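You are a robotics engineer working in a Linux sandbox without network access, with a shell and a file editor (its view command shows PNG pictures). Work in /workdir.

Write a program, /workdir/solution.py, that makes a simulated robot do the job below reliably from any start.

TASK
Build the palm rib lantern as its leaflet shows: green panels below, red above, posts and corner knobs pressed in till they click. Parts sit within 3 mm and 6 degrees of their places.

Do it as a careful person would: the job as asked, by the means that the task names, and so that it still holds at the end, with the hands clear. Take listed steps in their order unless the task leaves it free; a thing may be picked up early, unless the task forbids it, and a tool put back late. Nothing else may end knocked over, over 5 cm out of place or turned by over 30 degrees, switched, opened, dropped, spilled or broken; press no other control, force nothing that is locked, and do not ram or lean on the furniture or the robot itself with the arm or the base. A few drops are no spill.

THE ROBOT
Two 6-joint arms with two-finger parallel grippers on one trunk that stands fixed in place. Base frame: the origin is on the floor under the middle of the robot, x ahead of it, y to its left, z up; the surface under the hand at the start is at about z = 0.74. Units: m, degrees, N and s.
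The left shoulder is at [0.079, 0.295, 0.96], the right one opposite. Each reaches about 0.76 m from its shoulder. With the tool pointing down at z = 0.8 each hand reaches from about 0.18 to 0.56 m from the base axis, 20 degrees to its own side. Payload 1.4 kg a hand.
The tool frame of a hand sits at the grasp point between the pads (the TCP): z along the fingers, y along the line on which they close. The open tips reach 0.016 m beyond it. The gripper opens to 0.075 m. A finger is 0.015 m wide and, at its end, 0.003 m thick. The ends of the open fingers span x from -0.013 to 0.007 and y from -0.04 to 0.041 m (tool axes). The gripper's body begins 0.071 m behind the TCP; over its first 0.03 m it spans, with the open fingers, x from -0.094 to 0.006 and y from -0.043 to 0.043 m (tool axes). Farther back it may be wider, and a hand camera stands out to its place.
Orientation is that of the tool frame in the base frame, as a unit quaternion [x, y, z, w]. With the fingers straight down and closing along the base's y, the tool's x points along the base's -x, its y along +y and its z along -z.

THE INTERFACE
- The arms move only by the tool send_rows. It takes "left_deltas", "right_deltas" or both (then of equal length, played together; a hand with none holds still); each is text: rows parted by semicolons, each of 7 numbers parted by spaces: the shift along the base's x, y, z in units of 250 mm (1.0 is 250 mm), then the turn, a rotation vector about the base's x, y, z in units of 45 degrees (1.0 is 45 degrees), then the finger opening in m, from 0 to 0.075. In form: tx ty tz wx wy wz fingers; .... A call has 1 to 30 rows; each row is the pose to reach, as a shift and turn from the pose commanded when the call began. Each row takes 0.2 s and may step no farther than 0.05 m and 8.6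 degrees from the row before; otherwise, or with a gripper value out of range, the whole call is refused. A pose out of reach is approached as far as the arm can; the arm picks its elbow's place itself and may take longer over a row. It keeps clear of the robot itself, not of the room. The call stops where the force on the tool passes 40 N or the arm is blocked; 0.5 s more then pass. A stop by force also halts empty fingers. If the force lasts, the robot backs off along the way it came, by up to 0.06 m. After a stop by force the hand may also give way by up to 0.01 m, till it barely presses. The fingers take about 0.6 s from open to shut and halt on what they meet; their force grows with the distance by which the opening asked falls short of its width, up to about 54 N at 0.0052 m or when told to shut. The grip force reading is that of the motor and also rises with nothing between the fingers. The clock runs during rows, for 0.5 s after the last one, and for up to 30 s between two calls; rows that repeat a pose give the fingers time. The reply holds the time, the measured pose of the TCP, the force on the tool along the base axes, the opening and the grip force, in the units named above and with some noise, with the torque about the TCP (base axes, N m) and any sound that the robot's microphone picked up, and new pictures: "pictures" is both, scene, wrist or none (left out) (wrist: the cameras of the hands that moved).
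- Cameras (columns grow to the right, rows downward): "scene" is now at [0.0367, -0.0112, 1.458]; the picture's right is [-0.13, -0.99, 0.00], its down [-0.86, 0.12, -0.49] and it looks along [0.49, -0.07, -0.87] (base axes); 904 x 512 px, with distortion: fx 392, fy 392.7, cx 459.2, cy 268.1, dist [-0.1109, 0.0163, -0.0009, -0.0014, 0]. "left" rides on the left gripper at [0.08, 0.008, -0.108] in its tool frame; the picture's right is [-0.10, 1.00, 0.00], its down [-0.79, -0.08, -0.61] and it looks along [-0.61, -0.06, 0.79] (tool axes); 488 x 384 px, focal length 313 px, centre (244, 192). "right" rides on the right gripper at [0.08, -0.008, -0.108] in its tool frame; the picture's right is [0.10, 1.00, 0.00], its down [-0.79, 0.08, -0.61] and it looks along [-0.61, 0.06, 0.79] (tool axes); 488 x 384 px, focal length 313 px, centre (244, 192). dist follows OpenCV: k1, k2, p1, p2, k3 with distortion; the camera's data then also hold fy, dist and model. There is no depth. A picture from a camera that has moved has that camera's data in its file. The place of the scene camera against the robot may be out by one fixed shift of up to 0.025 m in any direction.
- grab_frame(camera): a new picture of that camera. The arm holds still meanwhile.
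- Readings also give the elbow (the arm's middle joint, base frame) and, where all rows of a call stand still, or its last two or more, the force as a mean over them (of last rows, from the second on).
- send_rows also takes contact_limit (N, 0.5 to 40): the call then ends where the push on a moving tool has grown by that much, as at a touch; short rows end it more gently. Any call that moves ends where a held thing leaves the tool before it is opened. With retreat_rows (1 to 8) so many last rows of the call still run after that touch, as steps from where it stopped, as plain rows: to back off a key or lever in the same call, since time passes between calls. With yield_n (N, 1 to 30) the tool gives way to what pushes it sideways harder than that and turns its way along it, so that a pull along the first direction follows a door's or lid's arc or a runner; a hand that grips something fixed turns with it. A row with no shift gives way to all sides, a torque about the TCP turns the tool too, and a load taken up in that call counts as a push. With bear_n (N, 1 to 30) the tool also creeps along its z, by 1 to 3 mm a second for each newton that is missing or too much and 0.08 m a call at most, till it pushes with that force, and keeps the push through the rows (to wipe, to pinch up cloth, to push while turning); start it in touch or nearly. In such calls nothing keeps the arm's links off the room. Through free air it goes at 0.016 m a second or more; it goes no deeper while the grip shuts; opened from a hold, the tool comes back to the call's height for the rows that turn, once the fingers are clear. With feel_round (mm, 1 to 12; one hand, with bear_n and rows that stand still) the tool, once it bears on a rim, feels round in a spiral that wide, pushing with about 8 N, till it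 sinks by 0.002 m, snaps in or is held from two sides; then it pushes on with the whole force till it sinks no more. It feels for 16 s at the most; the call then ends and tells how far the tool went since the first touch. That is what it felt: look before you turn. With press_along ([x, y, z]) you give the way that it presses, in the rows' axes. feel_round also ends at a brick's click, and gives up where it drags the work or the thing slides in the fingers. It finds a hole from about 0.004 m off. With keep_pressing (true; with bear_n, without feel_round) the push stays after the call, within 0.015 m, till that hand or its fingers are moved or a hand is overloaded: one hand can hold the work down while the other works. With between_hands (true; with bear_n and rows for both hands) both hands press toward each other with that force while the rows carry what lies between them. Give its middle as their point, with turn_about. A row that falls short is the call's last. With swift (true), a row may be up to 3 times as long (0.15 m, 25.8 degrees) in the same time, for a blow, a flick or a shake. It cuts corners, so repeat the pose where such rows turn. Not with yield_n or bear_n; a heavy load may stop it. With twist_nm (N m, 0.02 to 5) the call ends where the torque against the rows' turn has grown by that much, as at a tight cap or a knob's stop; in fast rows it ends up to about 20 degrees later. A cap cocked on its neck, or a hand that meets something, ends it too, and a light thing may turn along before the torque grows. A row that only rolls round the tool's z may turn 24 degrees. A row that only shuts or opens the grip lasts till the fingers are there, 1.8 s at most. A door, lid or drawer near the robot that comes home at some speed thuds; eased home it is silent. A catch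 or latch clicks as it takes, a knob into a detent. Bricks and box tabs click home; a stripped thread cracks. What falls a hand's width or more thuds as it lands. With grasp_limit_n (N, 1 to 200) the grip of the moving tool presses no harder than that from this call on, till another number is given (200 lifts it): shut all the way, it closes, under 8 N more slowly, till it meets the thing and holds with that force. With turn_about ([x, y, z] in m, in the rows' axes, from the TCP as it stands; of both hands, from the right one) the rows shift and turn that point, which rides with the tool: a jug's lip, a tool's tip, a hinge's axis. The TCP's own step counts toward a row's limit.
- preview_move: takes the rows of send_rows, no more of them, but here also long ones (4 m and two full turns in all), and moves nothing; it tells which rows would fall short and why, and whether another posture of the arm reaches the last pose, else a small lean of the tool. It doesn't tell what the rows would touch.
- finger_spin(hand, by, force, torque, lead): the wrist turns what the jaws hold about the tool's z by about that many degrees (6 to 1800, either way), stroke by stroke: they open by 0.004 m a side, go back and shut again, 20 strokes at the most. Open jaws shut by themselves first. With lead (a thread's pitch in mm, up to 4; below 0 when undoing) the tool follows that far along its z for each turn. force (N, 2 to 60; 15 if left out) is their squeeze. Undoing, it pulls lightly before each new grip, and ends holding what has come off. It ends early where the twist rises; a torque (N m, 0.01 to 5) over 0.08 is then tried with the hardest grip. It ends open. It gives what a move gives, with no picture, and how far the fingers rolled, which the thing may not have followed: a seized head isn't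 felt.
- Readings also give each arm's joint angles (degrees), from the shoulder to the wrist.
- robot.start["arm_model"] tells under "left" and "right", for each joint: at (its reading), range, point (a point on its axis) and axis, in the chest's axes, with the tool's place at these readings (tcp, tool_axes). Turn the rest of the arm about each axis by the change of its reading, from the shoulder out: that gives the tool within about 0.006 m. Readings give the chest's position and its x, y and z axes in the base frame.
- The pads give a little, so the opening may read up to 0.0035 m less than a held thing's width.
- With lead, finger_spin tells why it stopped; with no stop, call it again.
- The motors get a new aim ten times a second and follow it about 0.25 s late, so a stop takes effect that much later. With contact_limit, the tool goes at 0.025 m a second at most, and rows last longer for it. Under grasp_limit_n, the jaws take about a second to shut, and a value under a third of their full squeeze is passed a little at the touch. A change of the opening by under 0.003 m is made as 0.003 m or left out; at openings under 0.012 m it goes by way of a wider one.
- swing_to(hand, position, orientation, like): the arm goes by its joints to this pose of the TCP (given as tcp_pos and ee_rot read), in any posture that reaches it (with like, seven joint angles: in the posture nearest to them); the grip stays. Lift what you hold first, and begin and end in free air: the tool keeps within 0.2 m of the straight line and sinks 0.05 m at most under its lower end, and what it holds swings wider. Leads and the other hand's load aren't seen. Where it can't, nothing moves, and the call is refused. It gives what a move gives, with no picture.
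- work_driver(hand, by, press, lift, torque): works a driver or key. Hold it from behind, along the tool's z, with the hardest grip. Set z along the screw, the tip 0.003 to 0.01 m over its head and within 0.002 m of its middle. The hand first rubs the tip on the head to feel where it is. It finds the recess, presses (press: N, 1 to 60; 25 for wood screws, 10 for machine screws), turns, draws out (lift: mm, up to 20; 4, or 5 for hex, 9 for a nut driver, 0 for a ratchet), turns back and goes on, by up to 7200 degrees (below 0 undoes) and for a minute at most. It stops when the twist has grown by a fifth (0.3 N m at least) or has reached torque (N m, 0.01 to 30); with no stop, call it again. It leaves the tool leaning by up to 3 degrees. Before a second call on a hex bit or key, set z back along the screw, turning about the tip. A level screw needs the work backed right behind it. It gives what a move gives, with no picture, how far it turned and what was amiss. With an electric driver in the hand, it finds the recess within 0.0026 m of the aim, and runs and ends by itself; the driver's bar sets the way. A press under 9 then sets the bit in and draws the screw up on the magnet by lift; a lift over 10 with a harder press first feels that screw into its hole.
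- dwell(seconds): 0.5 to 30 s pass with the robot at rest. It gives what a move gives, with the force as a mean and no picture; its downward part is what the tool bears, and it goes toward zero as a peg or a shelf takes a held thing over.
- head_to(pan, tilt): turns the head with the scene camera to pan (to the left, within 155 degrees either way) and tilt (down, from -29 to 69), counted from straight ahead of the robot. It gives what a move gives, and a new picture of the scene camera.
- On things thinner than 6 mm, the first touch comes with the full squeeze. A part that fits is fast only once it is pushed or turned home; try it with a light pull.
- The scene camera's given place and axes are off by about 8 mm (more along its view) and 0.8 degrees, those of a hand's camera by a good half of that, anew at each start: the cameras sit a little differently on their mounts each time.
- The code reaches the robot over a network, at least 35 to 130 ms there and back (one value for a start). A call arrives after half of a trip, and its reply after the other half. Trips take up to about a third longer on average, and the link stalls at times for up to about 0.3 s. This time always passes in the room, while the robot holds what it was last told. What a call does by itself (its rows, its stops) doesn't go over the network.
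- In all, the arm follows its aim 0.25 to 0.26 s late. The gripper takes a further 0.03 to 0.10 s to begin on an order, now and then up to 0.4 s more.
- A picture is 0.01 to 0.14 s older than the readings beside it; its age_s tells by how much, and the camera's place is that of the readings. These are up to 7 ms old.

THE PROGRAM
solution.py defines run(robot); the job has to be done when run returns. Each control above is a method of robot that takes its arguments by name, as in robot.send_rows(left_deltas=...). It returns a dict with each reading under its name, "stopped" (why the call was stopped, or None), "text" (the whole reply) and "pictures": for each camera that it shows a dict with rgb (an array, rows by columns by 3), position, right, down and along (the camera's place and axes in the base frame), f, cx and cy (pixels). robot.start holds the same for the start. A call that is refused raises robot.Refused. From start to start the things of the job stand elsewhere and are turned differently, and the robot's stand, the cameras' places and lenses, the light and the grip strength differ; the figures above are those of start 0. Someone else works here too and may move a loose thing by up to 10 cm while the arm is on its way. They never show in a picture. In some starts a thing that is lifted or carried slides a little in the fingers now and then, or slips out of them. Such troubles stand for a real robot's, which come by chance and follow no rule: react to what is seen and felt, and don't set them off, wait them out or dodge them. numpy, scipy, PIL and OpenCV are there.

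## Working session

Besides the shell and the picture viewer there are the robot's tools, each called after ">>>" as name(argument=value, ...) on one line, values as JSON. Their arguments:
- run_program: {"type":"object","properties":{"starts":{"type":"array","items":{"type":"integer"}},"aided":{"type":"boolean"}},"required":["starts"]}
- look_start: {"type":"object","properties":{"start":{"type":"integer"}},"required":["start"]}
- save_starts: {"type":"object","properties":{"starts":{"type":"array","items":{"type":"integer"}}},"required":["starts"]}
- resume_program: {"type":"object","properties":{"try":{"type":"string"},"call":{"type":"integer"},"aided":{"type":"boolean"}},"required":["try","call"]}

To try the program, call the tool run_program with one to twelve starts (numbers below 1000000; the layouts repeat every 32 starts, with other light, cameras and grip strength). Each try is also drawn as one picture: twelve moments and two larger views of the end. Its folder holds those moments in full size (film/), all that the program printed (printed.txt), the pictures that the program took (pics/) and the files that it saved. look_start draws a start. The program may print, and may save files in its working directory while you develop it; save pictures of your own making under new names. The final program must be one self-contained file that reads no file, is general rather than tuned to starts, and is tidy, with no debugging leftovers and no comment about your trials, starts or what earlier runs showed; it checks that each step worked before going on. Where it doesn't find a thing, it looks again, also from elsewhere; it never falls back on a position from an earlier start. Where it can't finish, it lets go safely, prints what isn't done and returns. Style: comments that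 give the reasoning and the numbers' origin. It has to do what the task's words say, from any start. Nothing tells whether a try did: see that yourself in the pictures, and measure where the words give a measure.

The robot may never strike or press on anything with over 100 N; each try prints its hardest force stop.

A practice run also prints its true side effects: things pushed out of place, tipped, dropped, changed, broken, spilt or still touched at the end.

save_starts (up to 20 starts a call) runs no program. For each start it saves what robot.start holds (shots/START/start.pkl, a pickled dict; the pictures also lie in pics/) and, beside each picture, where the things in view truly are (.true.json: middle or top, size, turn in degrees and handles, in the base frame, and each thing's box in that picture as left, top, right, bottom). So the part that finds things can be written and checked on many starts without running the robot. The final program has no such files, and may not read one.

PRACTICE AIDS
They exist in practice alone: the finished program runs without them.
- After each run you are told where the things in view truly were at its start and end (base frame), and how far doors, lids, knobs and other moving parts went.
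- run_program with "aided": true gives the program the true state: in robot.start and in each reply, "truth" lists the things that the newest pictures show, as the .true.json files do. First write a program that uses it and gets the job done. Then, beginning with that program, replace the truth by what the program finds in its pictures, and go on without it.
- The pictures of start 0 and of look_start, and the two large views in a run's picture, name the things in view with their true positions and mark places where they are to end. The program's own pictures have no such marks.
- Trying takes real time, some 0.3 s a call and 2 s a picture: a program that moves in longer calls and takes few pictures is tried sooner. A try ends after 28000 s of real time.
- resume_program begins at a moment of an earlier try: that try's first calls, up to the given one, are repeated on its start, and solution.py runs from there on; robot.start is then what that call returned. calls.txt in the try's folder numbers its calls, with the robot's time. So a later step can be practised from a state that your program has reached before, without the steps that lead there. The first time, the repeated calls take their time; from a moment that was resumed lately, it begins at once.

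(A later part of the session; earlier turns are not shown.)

```bash
cd /workdir; wc -l src/*.py dev/*.py; cat src/p1_geometry.py src/p2_parts.py
```

```text
  180 src/p1_geometry.py
  206 src/p2_parts.py
  257 src/p3_vision.py
  256 src/p4_world.py
  210 src/p5_motion.py
  146 src/p6_bench.py
   24 dev/dbg.py
   32 dev/e2.py
   42 dev/e3.py
   29 dev/e4.py
    8 dev/e5.py
   26 dev/e6.py
   43 dev/harness.py
   46 dev/kin.py
   33 dev/lib0.py
   50 dev/lib1.py
    3 dev/load.py
   13 dev/mont.py
   86 dev/vis0.py
   10 dev/x1.py
 1700 total
"""Builds the palm rib lantern with two arms.

The arms' readings are off by degrees, while the parts fit to about a millimetre.  So the program
keeps a model of the kit and of the robot's own errors in one Kalman filter, and corrects both by
fitting the model's edges to every picture.  Grips and paths are searched against that model.
Each part is looked at before it is taken, in the hand, over its seat and after it is let go.

Poses are 4x4 matrices in the base frame; lengths are in metres and angles in degrees.
"""
import itertools
from types import SimpleNamespace

import cv2
import numpy as np
from scipy.spatial import ConvexHull
from scipy.spatial.transform import Rotation

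MM = 0.001
X, Y, Z = np.eye(3)
TABLE = 0.74


class Trouble(Exception):
    """A step did not work; the message says what was seen or felt."""


# ------------------------------------------------------------------------------------ geometry

def shift(x=0.0, y=0.0, z=0.0):
    x, y, z = np.broadcast_arrays(x, y, z)
    pose = np.tile(np.eye(4), x.shape + (1, 1))
    pose[..., :3, 3] = np.stack([x, y, z], -1)
    return pose


def turn(axis, degrees):
    """Pose(s) turned about the coordinate axis 'x', 'y' or 'z'."""
    k = "xyz".index(axis)
    i, j = (k + 1) % 3, (k + 2) % 3
    angle = np.radians(degrees)
    pose = np.zeros(np.shape(angle) + (4, 4))
    pose[..., k, k] = pose[..., 3, 3] = 1
    pose[..., i, i] = pose[..., j, j] = np.cos(angle)
    pose[..., j, i] = np.sin(angle)
    pose[..., i, j] = -np.sin(angle)
    return pose


def inverse(pose):
    back = np.zeros_like(pose)
    back[..., :3, :3] = np.swapaxes(pose[..., :3, :3], -1, -2)
    back[..., :3, 3:] = -back[..., :3, :3] @ pose[..., :3, 3:]
    back[..., 3, 3] = 1
    return back


def carry(pose, points):
    """Points (n, 3) taken into the frame in which the pose(s) are given."""
    return points @ np.swapaxes(pose[..., :3, :3], -1, -2) + pose[..., None, :3, 3]


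def nudge(twist):
    """Pose(s) from a shift (m) and a rotation vector (rad)."""
    twist = np.asarray(twist, float)
    pose = shift(*np.moveaxis(twist[..., :3], -1, 0))
    pose[..., :3, :3] = Rotation.from_rotvec(twist[..., 3:]).as_matrix()
    return pose


def twist_of(pose):
    return np.concatenate([pose[..., :3, 3], Rotation.from_matrix(pose[..., :3, :3]).as_rotvec()], -1)


def adjoint(pose):
    """Takes a small twist from a pose's own axes into the axes in which the pose is given."""
    out = np.zeros((6, 6))
    out[:3, :3] = out[3:, 3:] = pose[:3, :3]
    out[:3, 3:] = np.cross(pose[:3, 3], pose[:3, :3].T).T
    return out


def spread(metres, degrees):
    """Six standard deviations of a pose; each half is one number or three."""
    return np.r_[np.ones(3) * metres, np.ones(3) * np.radians(degrees)]


def length(vectors):
    return np.linalg.norm(vectors, axis=-1)


def unit(vectors):
    return vectors / np.maximum(length(vectors), 1e-12)[..., None]


def yaw_of(pose):
    return np.degrees(np.arctan2(pose[..., 1, 0], pose[..., 0, 0]))


def tilt_of(pose):
    return np.degrees(np.arccos(np.clip(pose[..., 2, 2], -1, 1)))


def pointing(yaw, pitch):
    """The tool's axes with the fingers down, then swung forward by pitch towards the heading yaw.

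    The camera trails behind the fingers, and a larger pitch both lowers it and adds reach.
    """
    return turn("z", yaw) @ turn("y", 180 - np.asarray(pitch, float))


# ---------------------------------------------------------------------------------- kinematics
# Link lengths and joint ranges are those of robot.start["arm_model"]; the arms mirror each other.

SIDES = {"left": 1, "right": -1}
SHOULDER = np.array([0.06, 0.3, 0.96])
SHOULDER_OFFSET, UPPER_ARM, FOREARM, WRIST_LINK = 0.02, 0.264, np.array([-0.06, 0, 0.245]), 0.074
WRIST_TO_TCP = np.array([0.044, 0, 0.1662])
STRAIGHT_ELBOW = np.degrees(np.arctan2(-FOREARM[0], FOREARM[2]))
# The elbow's range is cut 10 degrees short of straight, where the arm loses control of its reach.
JOINT_RANGE = np.array([[-148, 173], [-88, 118], [STRAIGHT_ELBOW + 10, 175], [-88, 88], [2, 178], [-118, 118]])


def link_poses(sign, joints):
    """Poses of the six links, each at its joint, and of the tool; joints may be (..., 6)."""
    q = np.moveaxis(np.asarray(joints, float), -1, 0)
    steps = [shift(*SHOULDER * [1, sign, 1]) @ turn("z", -sign * q[0]),
             shift(x=SHOULDER_OFFSET) @ turn("y", q[1]),
             shift(z=UPPER_ARM) @ turn("y", q[2]),
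             shift(*FOREARM) @ turn("y", q[3]),
             shift(z=WRIST_LINK) @ turn("x", -sign * (q[4] - 90)),
             turn("z", -sign * q[5]),
             shift(*WRIST_TO_TCP)]
    return list(itertools.accumulate(steps, np.matmul))


def tool_pose(sign, joints):
    return link_poses(sign, joints)[-1]


def joint_twists(sign, joints):
    """(6, 6): column i is the tool's twist about the base origin for one radian of joint i."""
    links = link_poses(sign, joints)[:6]
    own_axes = [-sign * Z, Y, Y, Y, -sign * X, -sign * Z]
    axes = np.array([link[:3, :3] @ axis for link, axis in zip(links, own_axes)])
    return np.c_[np.cross([link[:3, 3] for link in links], axes), axes].T


def joints_for(sign, pose):
    """Elbow-up joint angles for the tool pose(s); NaN where the arm is too short."""
    wrist = pose[..., :3, 3] - pose[..., :3, :3] @ WRIST_TO_TCP - SHOULDER * [1, sign, 1]
    heading = np.degrees(np.arctan2(wrist[..., 1], wrist[..., 0]))
    in_plane = turn("z", -heading) @ pose
    pitch = np.degrees(np.arctan2(in_plane[..., 0, 2], in_plane[..., 2, 2])) % 360
    lean = np.degrees(np.arcsin(np.clip(in_plane[..., 1, 2], -1, 1)))
    roll = yaw_of(turn("x", lean) @ turn("y", -pitch) @ in_plane)
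    out = length(wrist[..., :2]) - SHOULDER_OFFSET - WRIST_LINK * np.sin(np.radians(pitch))
    up = wrist[..., 2] - WRIST_LINK * np.cos(np.radians(pitch))
    fore = length(FOREARM)
    cosine = (out ** 2 + up ** 2 - UPPER_ARM ** 2 - fore ** 2) / (2 * UPPER_ARM * fore)
    bend = np.arccos(np.where(np.abs(cosine) <= 1, cosine, np.nan))
    shoulder = np.degrees(np.arctan2(out, up) - np.arctan2(fore * np.sin(bend), UPPER_ARM + fore * np.cos(bend)))
    elbow = np.degrees(bend) + STRAIGHT_ELBOW
    return np.stack([-sign * heading, shoulder, elbow, pitch - shoulder - elbow, 90 + sign * lean, -sign * roll], -1)


def joint_room(joints):
    """Degrees left to the nearest end of a joint's range."""
    room = np.minimum(joints - JOINT_RANGE[:, 0], JOINT_RANGE[:, 1] - joints).min(-1)
    return np.nan_to_num(room, nan=-90.0)


def gravity_torques(sign, joints):
    """Rough load on each joint (N m).  Only its trend matters: the filter learns the sag per N m."""
    links = link_poses(sign, joints)
    at = [link[:3, 3] for link in links]
    centres = [at[0], (at[1] + at[2]) / 2, (at[2] + at[3]) / 2, (at[3] + at[4]) / 2, at[4],
               carry(links[6], np.array([[-0.04, 0, -0.09]]))[0]]
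    weights = np.outer([0, 12, 10, 4.5, 4, 7], -Z)
    beyond = np.cumsum(np.c_[weights, np.cross(centres, weights)][::-1], 0)[::-1]
    return (beyond * joint_twists(sign, joints).T).sum(1)


# -------------------------------------------------------------------------------------- shapes
# Sizes in this section are in millimetres, measured in close pictures of the kit and the hands.
# A part's origin is the middle of its underside, with z up.

BLUE, BROWN, PALE, GREEN, RED, LIGHT, DARK = range(7)
CORNERS = np.array([[1, 1], [-1, 1], [-1, -1], [1, -1]])


class Solid:
    """A convex piece of a thing.  Untraced pieces hide others but give no edges to fit."""

    def __init__(self, corners, colour, traced=True):
        corners = np.asarray(corners, float) * MM
        hull = ConvexHull(corners)
        self.planes, face = np.unique(hull.equations.round(7) + 0.0, axis=0, return_inverse=True)
        self.corners, self.colour = corners, colour
        self.centre = (corners.min(0) + corners.max(0)) / 2
        self.radius = length(corners - self.centre).max()
        normals = self.planes[face.ravel(), :3]
        self.edges = [(*corners[np.delete(hull.simplices[i], k)], normals[i], normals[j])
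                      for i, around in enumerate(hull.neighbors) for k, j in enumerate(around)
                      if traced and i < j and normals[i] @ normals[j] < 0.9999]

    def contains(self, points):
        return (points @ self.planes[:, :3].T + self.planes[:, 3]).max(1) < 0


def box(xs, ys, zs):
    return list(itertools.product(xs, ys, zs))


def ring(radius, z, x=0.0, y=0.0, sides=24):
    """A polygon with the area of the circle."""
    angle = (np.arange(sides) + 0.5) * 2 * np.pi / sides
    radius = radius * np.sqrt(2 * np.pi / sides / np.sin(2 * np.pi / sides))
    return np.c_[x + radius * np.cos(angle), y + radius * np.sin(angle), np.full(sides, z)]


def lathe(*profile, sides=24):
    return np.vstack([ring(radius, z, sides=sides) for radius, z in profile])


def squares(*profile):
    return np.vstack([ring(1, z, sides=4) * [0, 0, 1] + np.c_[CORNERS * half, np.zeros(4)] for half, z in profile])


def block(xs, ys, zs, rounding=0.0):
    """A box to keep clear of, with its upright edges rounded: centre, half sizes and radius."""
    ends = np.array([xs, ys, zs], float)
    return np.r_[ends.mean(1), np.ptp(ends, axis=1) / 2, rounding] * MM


def pillar(radius, zs):
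    return block((-radius, radius), (-radius, radius), zs, radius)


def skin(blocks, spacing):
    """Points spread over the surfaces of the blocks."""
    points = []
    for row in blocks:
        centre, half, rounding = row[:3], row[3:6], row[6]
        grid = np.array(box(*[np.linspace(-h, h, 2 + int(2 * h / spacing)) for h in half]))
        grid = grid[np.isclose(np.abs(grid), half).any(1)]
        core = np.clip(grid[:, :2], rounding - half[:2], half[:2] - rounding)
        rim = grid[:, :2] - core
        grid[:, :2] = core + unit(rim) * np.minimum(length(rim), rounding)[:, None]
        points.append(grid + centre)
    return np.vstack(points)


class Kind:
    """What a sort of thing looks like (solids, and rims of holes) and what room it takes (blocks).

    turns is the number of turns about z that leave it looking the same; 0 for a round thing.
    """

    def __init__(self, name, solids, blocks=(), rims=(), turns=1, spacing=4.0):
        self.name, self.solids, self.turns, self.colour = name, solids, turns, solids[0].colour
        self.blocks = np.array(blocks).reshape(-1, 7)
        self.cloud = skin(self.blocks, 9 * MM) if len(blocks) else np.zeros((0, 3))
        self.radius = max(length(solid.centre) + solid.radius for solid in solids)
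        edges = [(*edge, solid) for solid in solids for edge in solid.edges]
        edges += [(a * MM, b * MM, Z, Z, None) for rim in rims for a, b in zip(rim, np.roll(rim, 1, 0))]
        rows = [np.zeros((0, 14))]
        for a, b, one, other, solid in edges:
            count = int(np.ceil(length(b - a) / (spacing * MM)))
            points = a + np.outer((np.arange(count) + 0.5) / count, b - a)
            # Where another piece carries one of the two faces on, the edge is only a seam.
            for piece in solids:
                for beside in (one - 0.2 * other, other - 0.2 * one):
                    if solid and piece is not solid:
                        points = points[~piece.contains(points + 0.3 * MM * (beside - 0.8 * (one + other) * (one @ other)))]
            crease = solid is None or one @ other < 0.6
            fields = np.r_[(b - a) / count, one, other, (solid or self).colour, crease]
            rows.append(np.c_[points, np.tile(fields, (len(points), 1))])
        rows = np.vstack(rows)
        self.points, self.steps, self.one_face, self.other_face = np.split(rows[:, :12], 4, 1)
        self.colours, self.creases = rows[:, 12].astype(int), rows[:, 13] > 0


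POST_AT, BASE_TOP, RECESS_FLOOR, RECESS_RADIUS = 58, 24, 16, 23.4
TENON, POST_SHOULDER, POST_LENGTH = 15, 137, 160
PANEL_HALF, PANEL_HEIGHT = 53, 60
FRAME_TOP, FRAME_OPENING = 10, 39.7

BASE = Kind("base", [Solid(squares((75, 0), (75, BASE_TOP)), BROWN)], [block((-75, 75), (-75, 75), (0, BASE_TOP))],
            [ring(RECESS_RADIUS, BASE_TOP)] + [squares((6.05, BASE_TOP)) + [*at, 0] for at in CORNERS * POST_AT],
            turns=4, spacing=5)

FRAME_BARS = [((-75, 75), (FRAME_OPENING, 75)), ((-75, 75), (-75, -FRAME_OPENING)),
              ((FRAME_OPENING, 75), (-FRAME_OPENING, FRAME_OPENING)),
              ((-75, -FRAME_OPENING), (-FRAME_OPENING, FRAME_OPENING))]
FRAME = Kind("top frame", [Solid(box(*bar, (0, FRAME_TOP)), BROWN) for bar in FRAME_BARS],
             [block(*bar, (0, FRAME_TOP)) for bar in FRAME_BARS],
             [ring(4.15, FRAME_TOP, *at, sides=12) for at in CORNERS * POST_AT], turns=4, spacing=5)

# A post is a core with a rib on each corner.  The grooves between the ribs flare at the top.
RIB = np.array(box((3.5, 9), (3.5, 9), (TENON, POST_SHOULDER - 5)) + box((5.7, 9), (5.7, 9), (POST_SHOULDER,)))
POST = Kind("post", [Solid(RIB * [*signs, 1], PALE) for signs in CORNERS]
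            + [Solid(squares((4, TENON), (4, POST_SHOULDER)), PALE, traced=False),
               Solid(squares((4.5, 0), (5.8, 2), (5.8, TENON)), PALE),
               Solid(lathe((3.8, POST_SHOULDER), (3.8, POST_LENGTH - 2.5), (1.8, POST_LENGTH), sides=12), PALE)],
            [block((-9, 9), (-9, 9), (TENON, POST_SHOULDER)), block((-6, 6), (-6, 6), (0, TENON)),
             pillar(3.8, (POST_SHOULDER, POST_LENGTH))], turns=4)


def panel_kind(name, colour):
    """Two stiles and two rails round a band of coloured weave; the length is along x."""
    bars = [((45, PANEL_HALF), (0, PANEL_HEIGHT)), ((-PANEL_HALF, -45), (0, PANEL_HEIGHT)),
            ((-45, 45), (0, 7)), ((-45, 45), (PANEL_HEIGHT - 7, PANEL_HEIGHT))]
    solids = [Solid(box(xs, (-3, 3), zs), PALE) for xs, zs in bars]
    solids.append(Solid(box((-45, 45), (-1.5, 1.5), (17, 43)), colour, traced=False))
    return Kind(name, solids, [block((-PANEL_HALF, PANEL_HALF), (-3, 3), (0, PANEL_HEIGHT))], turns=2)


PANELS = {GREEN: panel_kind("green panel", GREEN), RED: panel_kind("red panel", RED)}

CUP_FLOOR = 2
CUP = Kind("cup", [Solid(lathe((22.3, 20.6), (22.3, 21.6)), LIGHT), Solid(lathe((22, 0), (22, 20.6)), BLUE, traced=False)],
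           [pillar(22.5, (0, 22))], [ring(19.3, 21.6)], turns=0)
CANDLE = Kind("candle", [Solid(lathe((18, 0), (18, 42.2)), LIGHT),
                         Solid(lathe((2, 42.2), (3.5, 52), (0.5, 62), sides=6), PALE, traced=False)],
              [pillar(18, (0, 43)), pillar(4, (43, 62))], turns=0)
KNOB = Kind("knob", [Solid(lathe((10, 0), (10.3, 16.8), (8.4, 21), (4.4, 24), (1, 25), sides=20), BROWN)],
            [pillar(10.5, (0, 25))], turns=0)
ROOF = Kind("roof", [Solid(squares((45, 9.5), (45, 11.6), (6, 32.6)), PALE),
                     Solid(lathe((10.5, 31), (10.5, 48), (8.5, 50), sides=20), BROWN),
                     Solid(squares((38, 0), (38, 9.5)), PALE, traced=False)],
            [block((-45, 45), (-45, 45), (0, 14)), block((-32, 32), (-32, 32), (14, 22)),
             block((-18, 18), (-18, 18), (22, 30)), pillar(10.5, (30, 50))], turns=4)

# The racks, and where the posts and the panels stand in them.
POST_RACK = Kind("post rack", [Solid(box((-30, 30), (-100, 100), (0, 24)), PALE)],
                 [block((-30, 30), (-100, 100), (0, 24))], turns=2, spacing=5)
POST_SLOTS = [shift(0, y * MM, 9 * MM) for y in (75, 25, -25, -75)]
PANEL_ROWS = (-75, -25, 25, 75)
RACK_PIECES = [((-100, 100), (-125, 125), (0, 6))] + [((x + a, x + b), (-125, 125), (6, 21))
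                                                      for x in PANEL_ROWS for a, b in ((-12.2, -4.2), (4.2, 12.2))]
PANEL_RACK = Kind("panel rack", [Solid(box(*piece), PALE) for piece in RACK_PIECES],
                  [block((-100, 100), (-125, 125), (0, 22))], turns=2, spacing=8)
PANEL_SLOTS = [shift(x * MM, y * MM, 6 * MM) @ turn("z", 90) for x in PANEL_ROWS for y in (-64, 64)]

# A finger is a blade, here the one on the +y side with the hand shut.  Each section gives z, the x
# of the far edge, and the y of the inner and the outer face; the edge next to the camera is straight.
FINGER_EDGE = 6.0
FINGER_SECTIONS = [(13.8, -6.3, 0, 2.8), (-12.8, -29.2, 0.75, 7.5), (-49.4, -62.4, 3.4, 22.8), (-61, -75, 4, 23.5)]


def finger_kind(side):
    cuts = [np.array(box((far, FINGER_EDGE), (inner, outer), (z,))) * [1, side, 1]
            for z, far, inner, outer in FINGER_SECTIONS]
    carriage = np.array(box((-94, 6), (-38, 24), (-70, -60))) * [1, side, 1]
    return Kind("finger", [Solid(np.vstack(cuts[:2]), DARK), Solid(np.vstack(cuts[1:3]), DARK),
                           Solid(np.vstack(cuts[2:]), DARK, traced=False), Solid(carriage, DARK, traced=False)],
                spacing=2)


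FINGERS = {side: finger_kind(side) for side in (1, -1)}


def hand_balls(sign, opening):
    """Balls (x, y, z, radius) in the tool frame that fill out the hand with its camera."""
    depths, far, inner, outer = np.array(FINGER_SECTIONS)[::-1].T
    finger = [(x, np.interp(z, depths, face), z)
              for z in np.r_[16, 12:-61:-6] for face in (inner, outer)  # the tips touch 16 mm out, as is stated
              for x in np.linspace(np.interp(z, depths, far) - 1, 7, 3 + int(-np.interp(z, depths, far) / 9))]
    finger += box(np.linspace(-94, 6, 11), np.linspace(-38, 24, 7), [-60]) + box([-94, -85, -75], [4, 14, 24], [-52])
    finger = np.array(finger) * MM + Y * opening / 2
    points = np.vstack([finger, finger * [1, -1, 1], skin([block((-94, 6), (-52, 52), (-100, -70))], 0.02)])
    stalk = [(x, 8 * sign * (x + 20) / 100, -125 + 0.17 * (x + 20), 7) for x in range(-20, 70, 10)]
    balls = [(80, 8 * sign, -108, 21), (-44, 0, -115, 33), (-44, 0, -145, 33), (-85, 0, -105, 20)] + stalk
    return np.vstack([np.c_[points, np.zeros(len(points))], np.array(balls) * MM])


def link_balls(sign, joints):
    """Balls (..., n, 4) along the forearm, round the wrist and its motor, and roughly over the hand."""
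    links = link_poses(sign, joints)
    local = [(2, np.outer(np.linspace(0, 1, 7), FOREARM), 0.048),
             (3, np.array([[0, 0, 0.04], [0, 0, WRIST_LINK], [-0.055, 0, WRIST_LINK]]), 0.042),
             (6, np.array([[-0.044, 0, -0.13], [-0.044, 0.03, -0.07], [-0.044, -0.03, -0.07], [-0.01, 0, -0.02],
                           [0.06, 0, -0.11]]), 0.05)]
    centres = np.concatenate([carry(links[index], points) for index, points, _ in local], -2)
    radii = np.concatenate([np.full(len(points), radius) for _, points, radius in local])
    return np.concatenate([centres, np.broadcast_to(radii[:, None], centres.shape[:-1] + (1,))], -1)
```

```bash
cd /workdir; cat src/p3_vision.py src/p4_world.py
```

```text
# -------------------------------------------------------------------------------------- vision

def step_up(value, low, high):
    return np.clip((value - low) / (high - low), 0, 1)


def colour_shares(rgb):
    """How well each pixel fits each colour class, from 0 to 1.

    In the plane of log(R/G) and log(G/B) a material keeps its direction from light to shade: red
    weave lies at 15 degrees, brown wood at 40, pale wood at 68, green weave at 112, the table at 220.
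    """
    smooth = cv2.GaussianBlur(rgb, (0, 0), 0.6)
    logs = np.log(smooth + 6)
    a, b = logs[..., 0] - logs[..., 1], logs[..., 1] - logs[..., 2]
    hue, strength = np.degrees(np.arctan2(b, a) + np.pi / 3) % 360 - 60, np.hypot(a, b)
    brightness = smooth.mean(2)

    def hues(low, high, least):
        return step_up(hue, low - 4, low + 4) * step_up(hue, high + 4, high - 4) * step_up(strength, least / 2, least * 1.5)

    blue = hues(185, 260, 0.12)
    table = np.median(brightness[blue > 0.9]) if (blue > 0.9).mean() > 0.01 else 130.0
    grey = step_up(strength, 0.3, 0.15)
    return np.stack([blue, hues(-10, 52, 0.12), hues(52, 90, 0.22), hues(90, 150, 0.25), hues(-10, 28, 0.3),
                     grey * (1 - blue) * step_up(brightness, 0.5 * table, 0.8 * table),
                     step_up(strength, 0.4, 0.25) * step_up(brightness, 0.85 * table, 0.65 * table)]).astype(np.float32)


class Picture:
    def __init__(self, data):
        self.rgb = data["rgb"].astype(np.float32)
        self.shares = colour_shares(self.rgb)
        self.size = np.array(self.rgb.shape[1::-1])
        self.focal = np.array([data["f"], data.get("fy", data["f"])])
        self.centre = np.array([data["cx"], data["cy"]]) - 0.5  # the cameras count from a pixel's corner
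        self.distortion = data.get("dist", np.zeros(5))
        self.given = shift(*data["position"])
        self.given[:3, :3] = Rotation.from_matrix(np.c_[data["right"], data["down"], data["along"]]).as_matrix()

    def project(self, points):
        """Pixels of points in the camera's frame; points behind or far beside it land outside."""
        depth = np.maximum(points[..., 2], 1e-6)
        x, y = np.clip(points[..., 0] / depth, -1.8, 1.8), np.clip(points[..., 1] / depth, -1.8, 1.8)
        k1, k2, p1, p2, k3 = self.distortion
        if k1:
            r = x * x + y * y
            radial = 1 + r * (k1 + r * (k2 + r * k3))
            x, y = x * radial + 2 * p1 * x * y + p2 * (r + 2 * x * x), y * radial + 2 * p2 * x * y + p1 * (r + 2 * y * y)
        return np.stack([x, y], -1) * self.focal + self.centre

    def shows(self, pixels, border=5):
        return ((pixels > border) & (pixels < self.size - 1 - border)).all(-1)

    def shares_at(self, points, *colours, layers=None):
        """The shares of the given colour classes at the points; 0 outside the picture."""
        pixels = self.project(points)
        u, v = np.moveaxis(np.clip(np.rint(pixels), 0, self.size - 1).astype(int), -1, 0)
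        shown = self.shows(pixels, 0)
        return [(self.shares if layers is None else layers)[colour, v, u] * shown for colour in colours]

    def covered(self, things, camera):
        """Mask of the pixels that these things account for, with a rim of one pixel."""
        mask = np.zeros(self.rgb.shape[:2], np.uint8)
        for thing in things:
            for solid in thing.kind.solids:
                corners = carry(inverse(camera) @ thing.pose, solid.corners)
                if corners[:, 2].min() > 0.01:
                    cv2.fillConvexPoly(mask, cv2.convexHull(np.rint(self.project(corners)).astype(np.int32)), 1)
        return cv2.dilate(mask, np.ones((3, 3), np.uint8))

    def border(self, own, behind, inner, outer):
        """How much the pairs of points look like a thing of one class ending before another.

        Deep shade takes the colour out of wood, so the end of the background counts as well.
        """
        own_in, behind_in = self.shares_at(inner, own, behind)
        own_out, behind_out = self.shares_at(outer, own, behind)
        return np.maximum(own_in * (1 - own_out), 0.6 * behind_out * (1 - behind_in))

    def colour(self, points):
        """Interpolated RGB at points of shape (rows, columns, 3)."""
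        return cv2.remap(self.rgb, self.project(points).astype(np.float32), None, cv2.INTER_LINEAR,
                         borderMode=cv2.BORDER_REPLICATE)


def first_hits(things, eye, targets):
    """Casts rays from the eye through the targets.

    Returns how far each gets, as a share of the way to its target, and the colour and the index
    of the thing that it meets (-1 for none).
    """
    way, colour, met = np.full(len(targets), np.inf), np.full(len(targets), -1), np.full(len(targets), -1)
    for index, thing in enumerate(things):
        to_local = inverse(thing.pose)
        origin = carry(to_local, eye[None])[0]
        rays = carry(to_local, targets) - origin
        heading = unit(rays)
        if not (length(np.cross(heading, origin)) < thing.kind.radius).any():
            continue
        for solid in thing.kind.solids:
            near = np.flatnonzero(length(np.cross(heading, solid.centre - origin)) < solid.radius)
            rate = rays[near] @ solid.planes[:, :3].T + 1e-12
            crossing = -(solid.planes[:, :3] @ origin + solid.planes[:, 3]) / rate
            enters, leaves = np.where(rate < 0, crossing, 0).max(1), np.where(rate > 0, crossing, np.inf).min(1)
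            hit = (enters < leaves) & (enters < way[near])
            way[near[hit]], colour[near[hit]], met[near[hit]] = enters[hit], solid.colour, index
    return way, colour, met


def edge_frames(kind, eyes, focal):
    """For eye(s) in the kind's frame: which edge samples are outline, which are creases facing the
    eye, and the step in space that moves each of them outward by one pixel."""
    view = kind.points - eyes[..., None, :]
    one, other = (view * kind.one_face).sum(-1) < 0, (view * kind.other_face).sum(-1) < 0
    out = unit(np.cross(kind.steps, view))
    out *= np.where((out * (kind.one_face + kind.other_face)).sum(-1) < 0, -1, 1)[..., None]
    return one != other, one & other & kind.creases, out * length(view)[..., None] / focal


class Outline:
    """The edge samples of a thing that a camera should see, in the thing's own frame.

    Samples are 'bold' where the colour class changes across the edge: those cannot be taken for a
    shadow's edge, so they alone decide whether the thing is there.
    """

    def __init__(self, thing, others, picture, camera):
        kind, pose = thing.kind, thing.pose
        seen = inverse(camera) @ pose
        eye = inverse(seen)[:3, 3]
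        outline, crease, out = edge_frames(kind, eye, picture.focal[0])
        keep = np.flatnonzero((outline | crease) & picture.shows(picture.project(carry(seen, kind.points))))
        points, out = kind.points[keep], out[keep]
        lifted = points + 0.3 * MM * unit(kind.one_face + kind.other_face)[keep]
        probes = carry(pose, np.vstack([lifted, points - 1.5 * out, points + 2.5 * out]))
        things = [thing] + [other for other in others if other is not thing]
        way, colour, met = (a.reshape(3, -1) for a in first_hits(things, camera[:3, 3], probes))
        clear = (way[0] > 0.995) & ((way[1:] > 0.99) | (met[1:] == 0)).all(0)
        bold = outline[keep] & (colour[1] == kind.colours[keep]) & (colour[2] != colour[1])
        steps = kind.steps[keep]
        pixels = length(np.cross(steps, unit(points - eye))) / length(out)
        self.points, self.out, self.bold = points[clear], out[clear], bold[clear]
        self.along = unit(steps[clear]) * length(self.out)[:, None]
        self.colours, self.pixels = kind.colours[keep][clear], pixels[clear]
        self.behind = np.where(colour[2] < 0, BLUE, colour[2])[clear]

    def telling(self):
        return self.pixels[self.bold].sum() + 0.2 * self.pixels.sum() > 25

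    def search(self, picture, seen, covariance, rng):
        """The twist within the covariance that best lays the bold edges on changes of colour.

        Random guesses are drawn ever closer round the best ones, with ever finer probes.
        """
        chosen = rng.permutation(np.flatnonzero(self.bold))[:120]
        points, out = self.points[chosen], self.out[chosen]
        values, vectors = np.linalg.eigh(covariance)
        root = vectors * np.sqrt(np.maximum(values, 0))
        mean, scatter = np.zeros(6), 1.4 * np.eye(6)
        for _ in range(6):
            draws = np.vstack([mean, mean + rng.standard_normal((1200, 6)) @ scatter.T])
            poses = seen @ nudge(draws @ root.T)
            probe = np.clip(self.doubt(root @ scatter @ scatter.T @ root.T) / 4, 1.8, 8)
            score = picture.border(self.colours[chosen], self.behind[chosen], carry(poses, points - probe * out),
                                   carry(poses, points + probe * out)).mean(1)
            best = draws[np.argsort((draws ** 2).sum(1) / 2 - 60 * score)[:30]]
            mean = best[0]
            scatter = np.linalg.cholesky(0.8 * np.cov(best.T) + 0.1 * scatter @ scatter.T)
        return root @ mean

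    def slopes(self):
        """Pixels by which each sample moves outward, per unit of the thing's twist."""
        gradient = self.out / (self.out ** 2).sum(1)[:, None]
        return np.c_[gradient, np.cross(self.points, gradient)]

    def doubt(self, covariance):
        """How many pixels the less certain edges may be off."""
        slopes = self.slopes()
        return np.sqrt(np.percentile(((slopes @ covariance) * slopes).sum(1), 80))

    def match(self, picture, seen, reach):
        """Each sample's offset to the likeliest edge within reach (pixels), and whether it has one."""
        steps = np.arange(-reach - 0.5, reach + 0.6, 0.5)
        lines = self.points[:, None] + self.out[:, None] * steps[:, None]

        def moved(by):
            return carry(seen, lines + by[:, None])

        middle = sum(picture.colour(moved(self.along * k + self.out * 0.5))
                     - picture.colour(moved(self.along * k - self.out * 0.5)) for k in (-1.2, 0, 1.2)) / 3
        slope = length(middle)
        contrast = slope / (picture.colour(moved(0 * self.out)).mean(2) + 40)
        border = picture.border(self.colours[:, None], self.behind[:, None], moved(-1.8 * self.out), moved(2.2 * self.out))
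        score = np.minimum(contrast, 0.4) * np.where(self.bold[:, None], np.maximum(border, 0.05), 0.3)
        before, peak, after = slope[:, :-2], slope[:, 1:-1], slope[:, 2:]
        score = score[:, 1:-1] * ((peak >= before) & (peak > after))
        rows, best = np.arange(len(lines)), (score * np.exp(-(steps[1:-1] / reach) ** 2)).argmax(1)
        between = 0.25 * (before - after) / np.minimum(before - 2 * peak + after, -1e-6)
        return steps[best + 1] + between[rows, best], score[rows, best] > 0.025

    def fit(self, picture, seen, covariance, twist):
        """Refines the twist.  Returns it, the normal equations of the edges, and the share that fits."""
        slopes = self.slopes()
        # Neighbouring samples err alike, so every 12 pixels of edge count as one look good to 0.4 pixels.
        worth = np.minimum(self.pixels / 12, 1) / 0.4 ** 2 * np.where(self.bold, 1, 0.5)
        for reach, tolerance in ((4, 2.0), (3, 1.2), (2, 0.8), (2, 0.8)):
            offsets, found = self.match(picture, seen @ nudge(twist), reach)
            wanted = offsets + slopes @ twist
            for _ in range(3):
                weights = found * worth / (1 + ((wanted - slopes @ twist) / tolerance) ** 2) ** 2
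                information, pull = slopes.T * weights @ slopes, slopes.T * weights @ wanted
                twist = covariance @ np.linalg.solve(np.eye(6) + information @ covariance, pull)
        fits = found & (np.abs(wanted - slopes @ twist) < 1.2)
        return twist, information, pull, np.average(fits, weights=self.pixels * np.where(self.bold, 1, 0.1))


def propose(kind, rests, picture, camera, known, area):
    """Likely poses of a kind of thing on the table, best first, each with a score from 0 to 1.

    rests are the ways in which it may lie at the origin, area the ranges of x and y.  A pose scores
    where its outline parts the thing's colour from the table's, or from a thing that is known.
    """
    size, to_camera = np.ptp(kind.cloud, axis=0).max(), inverse(camera)
    tile = max(0.048, size / 2)
    covered = picture.covered(known, camera)
    layers = np.stack([picture.shares[kind.colour] * (1 - covered), np.maximum(picture.shares[BLUE], 0.5 * covered), covered])
    within = np.array(box(*[np.arange(-tile / 2, tile / 2, max(0.004, size / 35))] * 2, [0]))
    found = []
    for centre in np.array(box(*[np.arange(low + tile / 2, high + tile / 2, tile) for low, high in area], [TABLE])):
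        # Most tiles can be passed over, as they show too little of the colour for the thing's size.
        around = within[:, None] * max(1.5, 1.2 * size / tile) + centre + np.outer([0, 0.5, 1], Z) * min(size, 0.03)
        if picture.shares_at(carry(to_camera, around), 0, layers=layers)[0].mean() < min(0.2, 8 * size ** 2):
            continue
        for rest in rests:
            pose = shift(*centre) @ rest
            outline = Outline(SimpleNamespace(kind=kind, pose=pose), [], picture, camera)
            chosen = np.flatnonzero(outline.bold & (outline.colours == kind.colour))
            chosen = chosen[::1 + len(chosen) // 50]
            if len(chosen) < 6:
                continue
            probe = outline.out[chosen] * (3 if size > 0.07 else 1.5)
            inner, outer = (carry(to_camera, carry(pose, outline.points[chosen] + k * probe) + within[:, None])
                            for k in (-1, 1.3))
            own, hidden = picture.shares_at(inner, 0, 2, layers=layers)
            table, = picture.shares_at(outer, 1, layers=layers)
            weights = outline.pixels[chosen] + 1e-6
            # What known things hide counts neither way, up to a half of the outline.
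            scores = (own * table) @ weights / np.maximum((1 - hidden) @ weights, weights.sum() / 2)
            found.append((scores.max(), shift(*within[scores.argmax()]) @ pose))
    best = []
    for score, pose in sorted(found, key=lambda pair: -pair[0]):
        if all(length(pose[:2, 3] - other[:2, 3]) > 0.02 for _, other in best):
            best.append((score, pose))
    return best


# ---------------------------------------------------------------------------- the world's model

class Estimate:
    """Something with unknowns in the filter; slots says where they lie in its state."""

    def __init__(self, world, deviations):
        self.world = world
        self.slots = slice(len(world.covariance), len(world.covariance) + len(deviations))
        world.covariance = np.pad(world.covariance, (0, len(deviations)))
        world.estimates.append(self)
        self.loosen(deviations)

    def loosen(self, deviations):
        self.world.covariance[self.slots, self.slots] += np.diag(np.square(deviations))

    def forget(self, deviations):
        self.world.covariance[self.slots] = self.world.covariance[:, self.slots] = 0
        self.loosen(deviations)


class Thing(Estimate):
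    """A rigid thing that rides on its parent: a rack, the base, a hand, a finger's arm or nothing."""

    def __init__(self, world, kind, local, deviations, parent=None):
        super().__init__(world, deviations)
        self.kind, self.local, self.parent = kind, local, parent
        world.things.append(self)

    @property
    def pose(self):
        return self.local if self.parent is None else self.parent.pose @ self.local

    def jacobian(self):
        """(6, states): the twist of the pose, about the base origin, per error of the state."""
        out = np.zeros((6, len(self.world.covariance))) if self.parent is None else self.parent.jacobian()
        out[:, self.slots] += adjoint(self.pose)
        return out

    def correct(self, change):
        self.local = self.local @ nudge(change)

    def hand_over(self, parent):
        """Gives the thing another parent, and keeps what is known of where it is."""
        pose, before = self.pose, self.jacobian()
        change = np.eye(len(self.world.covariance))
        change[self.slots] = adjoint(inverse(pose)) @ (before if parent is None else before - parent.jacobian())
        self.world.covariance = change @ self.world.covariance @ change.T
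        self.parent, self.local = parent, pose if parent is None else inverse(parent.pose) @ pose

    def put(self, parent, local, deviations):
        self.parent, self.local = parent, local
        self.forget(deviations)


class Camera(Estimate):
    """A camera whose given pose is off by an unknown twist; it rides on an arm or on the head."""

    def __init__(self, world, deviations, arm=None):
        super().__init__(world, deviations)
        self.arm, self.error, self.given = arm, np.eye(4), np.eye(4)

    @property
    def pose(self):
        pose = self.given @ self.error
        return pose if self.arm is None else self.arm.pose @ pose

    def jacobian(self):
        out = np.zeros((6, len(self.world.covariance))) if self.arm is None else self.arm.jacobian()
        out[:, self.slots] += adjoint(self.pose)
        return out

    def correct(self, change):
        self.error = self.error @ nudge(change)


class Linkage(Estimate):
    """Where an arm's tool truly is.

    Each true joint angle is its reading plus an offset, a sag that grows with the load, backlash
    on the side that it came from, and a small drift that fades as the arm moves on.  The arm's
    stand also leans and sits a little off.  The priors are the spread seen in calibrations.
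    """

    SAG, BACKLASH = np.array([0, 0.05, 0.05, 0.5, 0.6, 0]), np.array([0.12, 0.02, 0, 0.01, 0.01, 0.02])
    DRIFT = np.array([0.04, 0.04, 0.04, 0.06, 0.06, 0.06])
    DEVIATIONS = np.r_[np.full(6, 2.5), [0, 0.08, 0.08, 0.3, 0.5, 0], [0.05] + [0.03] * 5, DRIFT,
                       spread(4 * MM, [0.7, 0.7, 0])]

    def __init__(self, world, side):
        super().__init__(world, self.DEVIATIONS)
        self.side, self.sign = side, SIDES[side]
        self.errors = np.r_[np.zeros(6), self.SAG, self.BACKLASH, np.zeros(6)]
        self.shoulder = self.leaning = shift(*SHOULDER * [1, self.sign, 1])
        self.read, self.slack = None, np.zeros(6)
        self.camera = Camera(world, spread([3.2 * MM, 3.2 * MM, 6.5 * MM], 0.27), self)
        self.fingers = [Thing(world, kind, np.eye(4), np.zeros(6), self) for kind in FINGERS.values()]

    def error_terms(self, joints, slack):
        return np.hstack([np.eye(6), np.diag(gravity_torques(self.sign, joints)), np.diag(slack), np.eye(6)])

    def reading_for(self, joints):
        return joints - self.error_terms(joints, np.zeros(6)) @ self.errors

    def pose_at(self, joints):
        return self.stand @ tool_pose(self.sign, joints)

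    def joints_at(self, pose):
        return joints_for(self.sign, inverse(self.stand) @ pose)

    def correct(self, change):
        self.errors = self.errors + change[:24]
        self.leaning = self.leaning @ nudge(change[24:])
        self.stand = self.leaning @ inverse(self.shoulder)
        self.joints = self.read + self.error_terms(self.read, self.slack) @ self.errors
        self.pose = self.pose_at(self.joints)

    def jacobian(self):
        out = np.zeros((6, len(self.world.covariance)))
        by_joint = adjoint(self.stand) @ joint_twists(self.sign, self.joints)
        out[:, self.slots] = np.c_[by_joint @ np.radians(self.error_terms(self.read, self.slack)), adjoint(self.leaning)]
        return out

    def take_readings(self, reply):
        self.read_pose = shift(*reply[self.side + "_tcp_pos"])
        self.read_pose[:3, :3] = Rotation.from_quat(reply[self.side + "_ee_rot"]).as_matrix()
        read = joints_for(self.sign, self.read_pose)
        if np.isnan(read).any():
            read = np.delete(reply[self.side + "_joint angles"], 2)
        if self.read is not None:
            moved = read - self.read
            self.slack = np.clip(self.slack - moved / self.BACKLASH[0], -1, 1)
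            self.fade(np.exp(-np.maximum(np.abs(moved) - 0.12, 0).sum() / 25))  # 0.12: the readings' rounding
        self.read, self.opening = read, reply[self.side + "_opening"]
        for side, finger in zip(FINGERS, self.fingers):
            finger.local = shift(y=side * self.opening / 2)
        self.correct(np.zeros(30))

    def fade(self, kept, deviations=DRIFT):
        """Keeps only this share of what was known of the drift."""
        drift, kept = slice(self.slots.start + 18, self.slots.start + 24), kept * np.ones(6)
        self.errors = self.errors * np.r_[np.ones(18), kept]
        self.world.covariance[drift] *= kept[:, None]
        self.world.covariance[:, drift] *= kept
        self.world.covariance[drift, drift] += np.diag((1 - kept ** 2) * deviations ** 2)


class World:
    """One extended Kalman filter over the robot's errors and the poses of all things."""

    # What the shapes' models and the pictures' edges cannot be trusted below.
    FLOOR = np.diag(spread(0.15 * MM, 0.08) ** 2)

    def __init__(self):
        self.covariance, self.estimates, self.things = np.zeros((0, 0)), [], []
        self.rng = np.random.default_rng(0)

    def relative(self, thing, other):
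        """Jacobian and covariance of a thing's twist, in its own axes, against something else."""
        jacobian = adjoint(inverse(thing.pose)) @ (thing.jacobian() - other.jacobian())
        return jacobian, jacobian @ self.covariance @ jacobian.T

    def steer(self, thing, other, twist, information, pull):
        """Moves all estimates to agree with a sighting of the thing, off by about this twist against
        the other.  Returns by how much the covariance may shrink for it."""
        measured = inverse(other.pose) @ thing.pose @ nudge(twist)
        total = np.zeros(len(self.covariance))
        for _ in range(3):  # the first errors are degrees, too large for one linear step
            jacobian, covariance = self.relative(thing, other)
            gain = self.covariance @ jacobian.T @ np.linalg.inv(np.eye(6) + information @ (covariance + self.FLOOR))
            left = twist_of(inverse(thing.pose) @ other.pose @ measured)
            change = gain @ (pull + information @ (left + jacobian @ total - twist)) - total
            total += change
            for estimate in self.estimates:
                estimate.correct(change[estimate.slots])
        return gain @ information @ (jacobian @ self.covariance)

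    def absorb(self, *sighting):
        shrunk = self.covariance - self.steer(*sighting)
        self.covariance = (shrunk + shrunk.T) / 2

    def snapshot(self):
        return self.covariance.copy(), [dict(vars(estimate)) for estimate in self.estimates]

    def restore(self, snapshot):
        self.covariance = snapshot[0].copy()
        for estimate, fields in zip(self.estimates, snapshot[1]):
            vars(estimate).update(fields)

    def observe(self, thing, picture, camera, enough=0.55):
        """Fits a thing in a picture and learns from it if enough of its edges fit.

        Returns the share that fits, or None if too little of the thing should be in view.
        """
        outline = Outline(thing, self.things, picture, camera.pose)
        if not outline.telling():
            return None
        covariance = self.relative(thing, camera)[1] + self.FLOOR
        seen, twist = inverse(camera.pose) @ thing.pose, np.zeros(6)
        if outline.doubt(covariance) > 1.5 and outline.bold.sum() >= 4:
            twist = outline.search(picture, seen, covariance, self.rng)
            # What hides what is worked out anew, with all else moved as that find suggests.
            before, firm = self.snapshot(), np.linalg.inv(self.FLOOR)
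            self.steer(thing, camera, twist, firm, firm @ twist)
            outline = Outline(thing, self.things, picture, camera.pose)
            self.restore(before)
            if not outline.telling():
                return None
        twist, information, pull, share = outline.fit(picture, seen, covariance, twist)
        if twist @ np.linalg.solve(covariance, twist) > 60:  # far beyond what was thought possible
            share = 0.0
        if share >= enough:
            self.absorb(thing, camera, twist, information, pull)
        return share

    def discard(self, thing):
        """Takes a thing out again; its place in the state is freed if it was the last one."""
        self.things.remove(thing)
        if self.estimates[-1] is thing:
            self.estimates.pop()
            self.covariance = self.covariance[:thing.slots.start, :thing.slots.start]

    def locate(self, thing, rests, picture, camera, area):
        """Looks all over the area for a thing that lies on the table; True if it is there."""
        before = self.snapshot()
        known = [other for other in self.things if thing not in (other, other.parent)]
        tried = []
        for score, pose in propose(thing.kind, rests, picture, camera.pose, known, area)[:3]:
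            if score < 0.25:
                break
            # The guess says where it is for this camera; where it is on the table is left open.
            level = adjoint(inverse(pose) @ shift(*pose[:3, 3]))
            thing.put(None, pose, np.zeros(6))
            self.covariance[thing.slots, thing.slots] = level @ np.diag(on_table(0.1, 4 * bool(thing.kind.turns)) ** 2) @ level.T
            back = np.linalg.inv(level)
            self.absorb(thing, camera, np.zeros(6), back.T @ np.diag([1, 1, 0, 0, 0, 0]) @ back / (4 * MM) ** 2, np.zeros(6))
            share = self.observe(thing, picture, camera)
            if share is None:  # mostly hidden, so the colours alone must do
                share = 0.55 * (score > 0.6)
            if share >= 0.55:
                tried.append((share + score, self.snapshot()))
            self.restore(before)
        if tried:
            self.restore(max(tried, key=lambda pair: pair[0])[1])
        return bool(tried)


def on_table(metres, degrees):
    """Deviations of a thing that stands on the table, so can only slide and turn."""
    return spread([metres, metres, 0.1 * MM], [0.05, 0.05, degrees])


def upright(kind):
    """The ways in which a kind can stand, in steps of 7.5 degrees."""
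    return turn("z", np.arange(-180, 180, 7.5) / kind.turns)[::kind.turns] if kind.turns else np.eye(4)[None]
```

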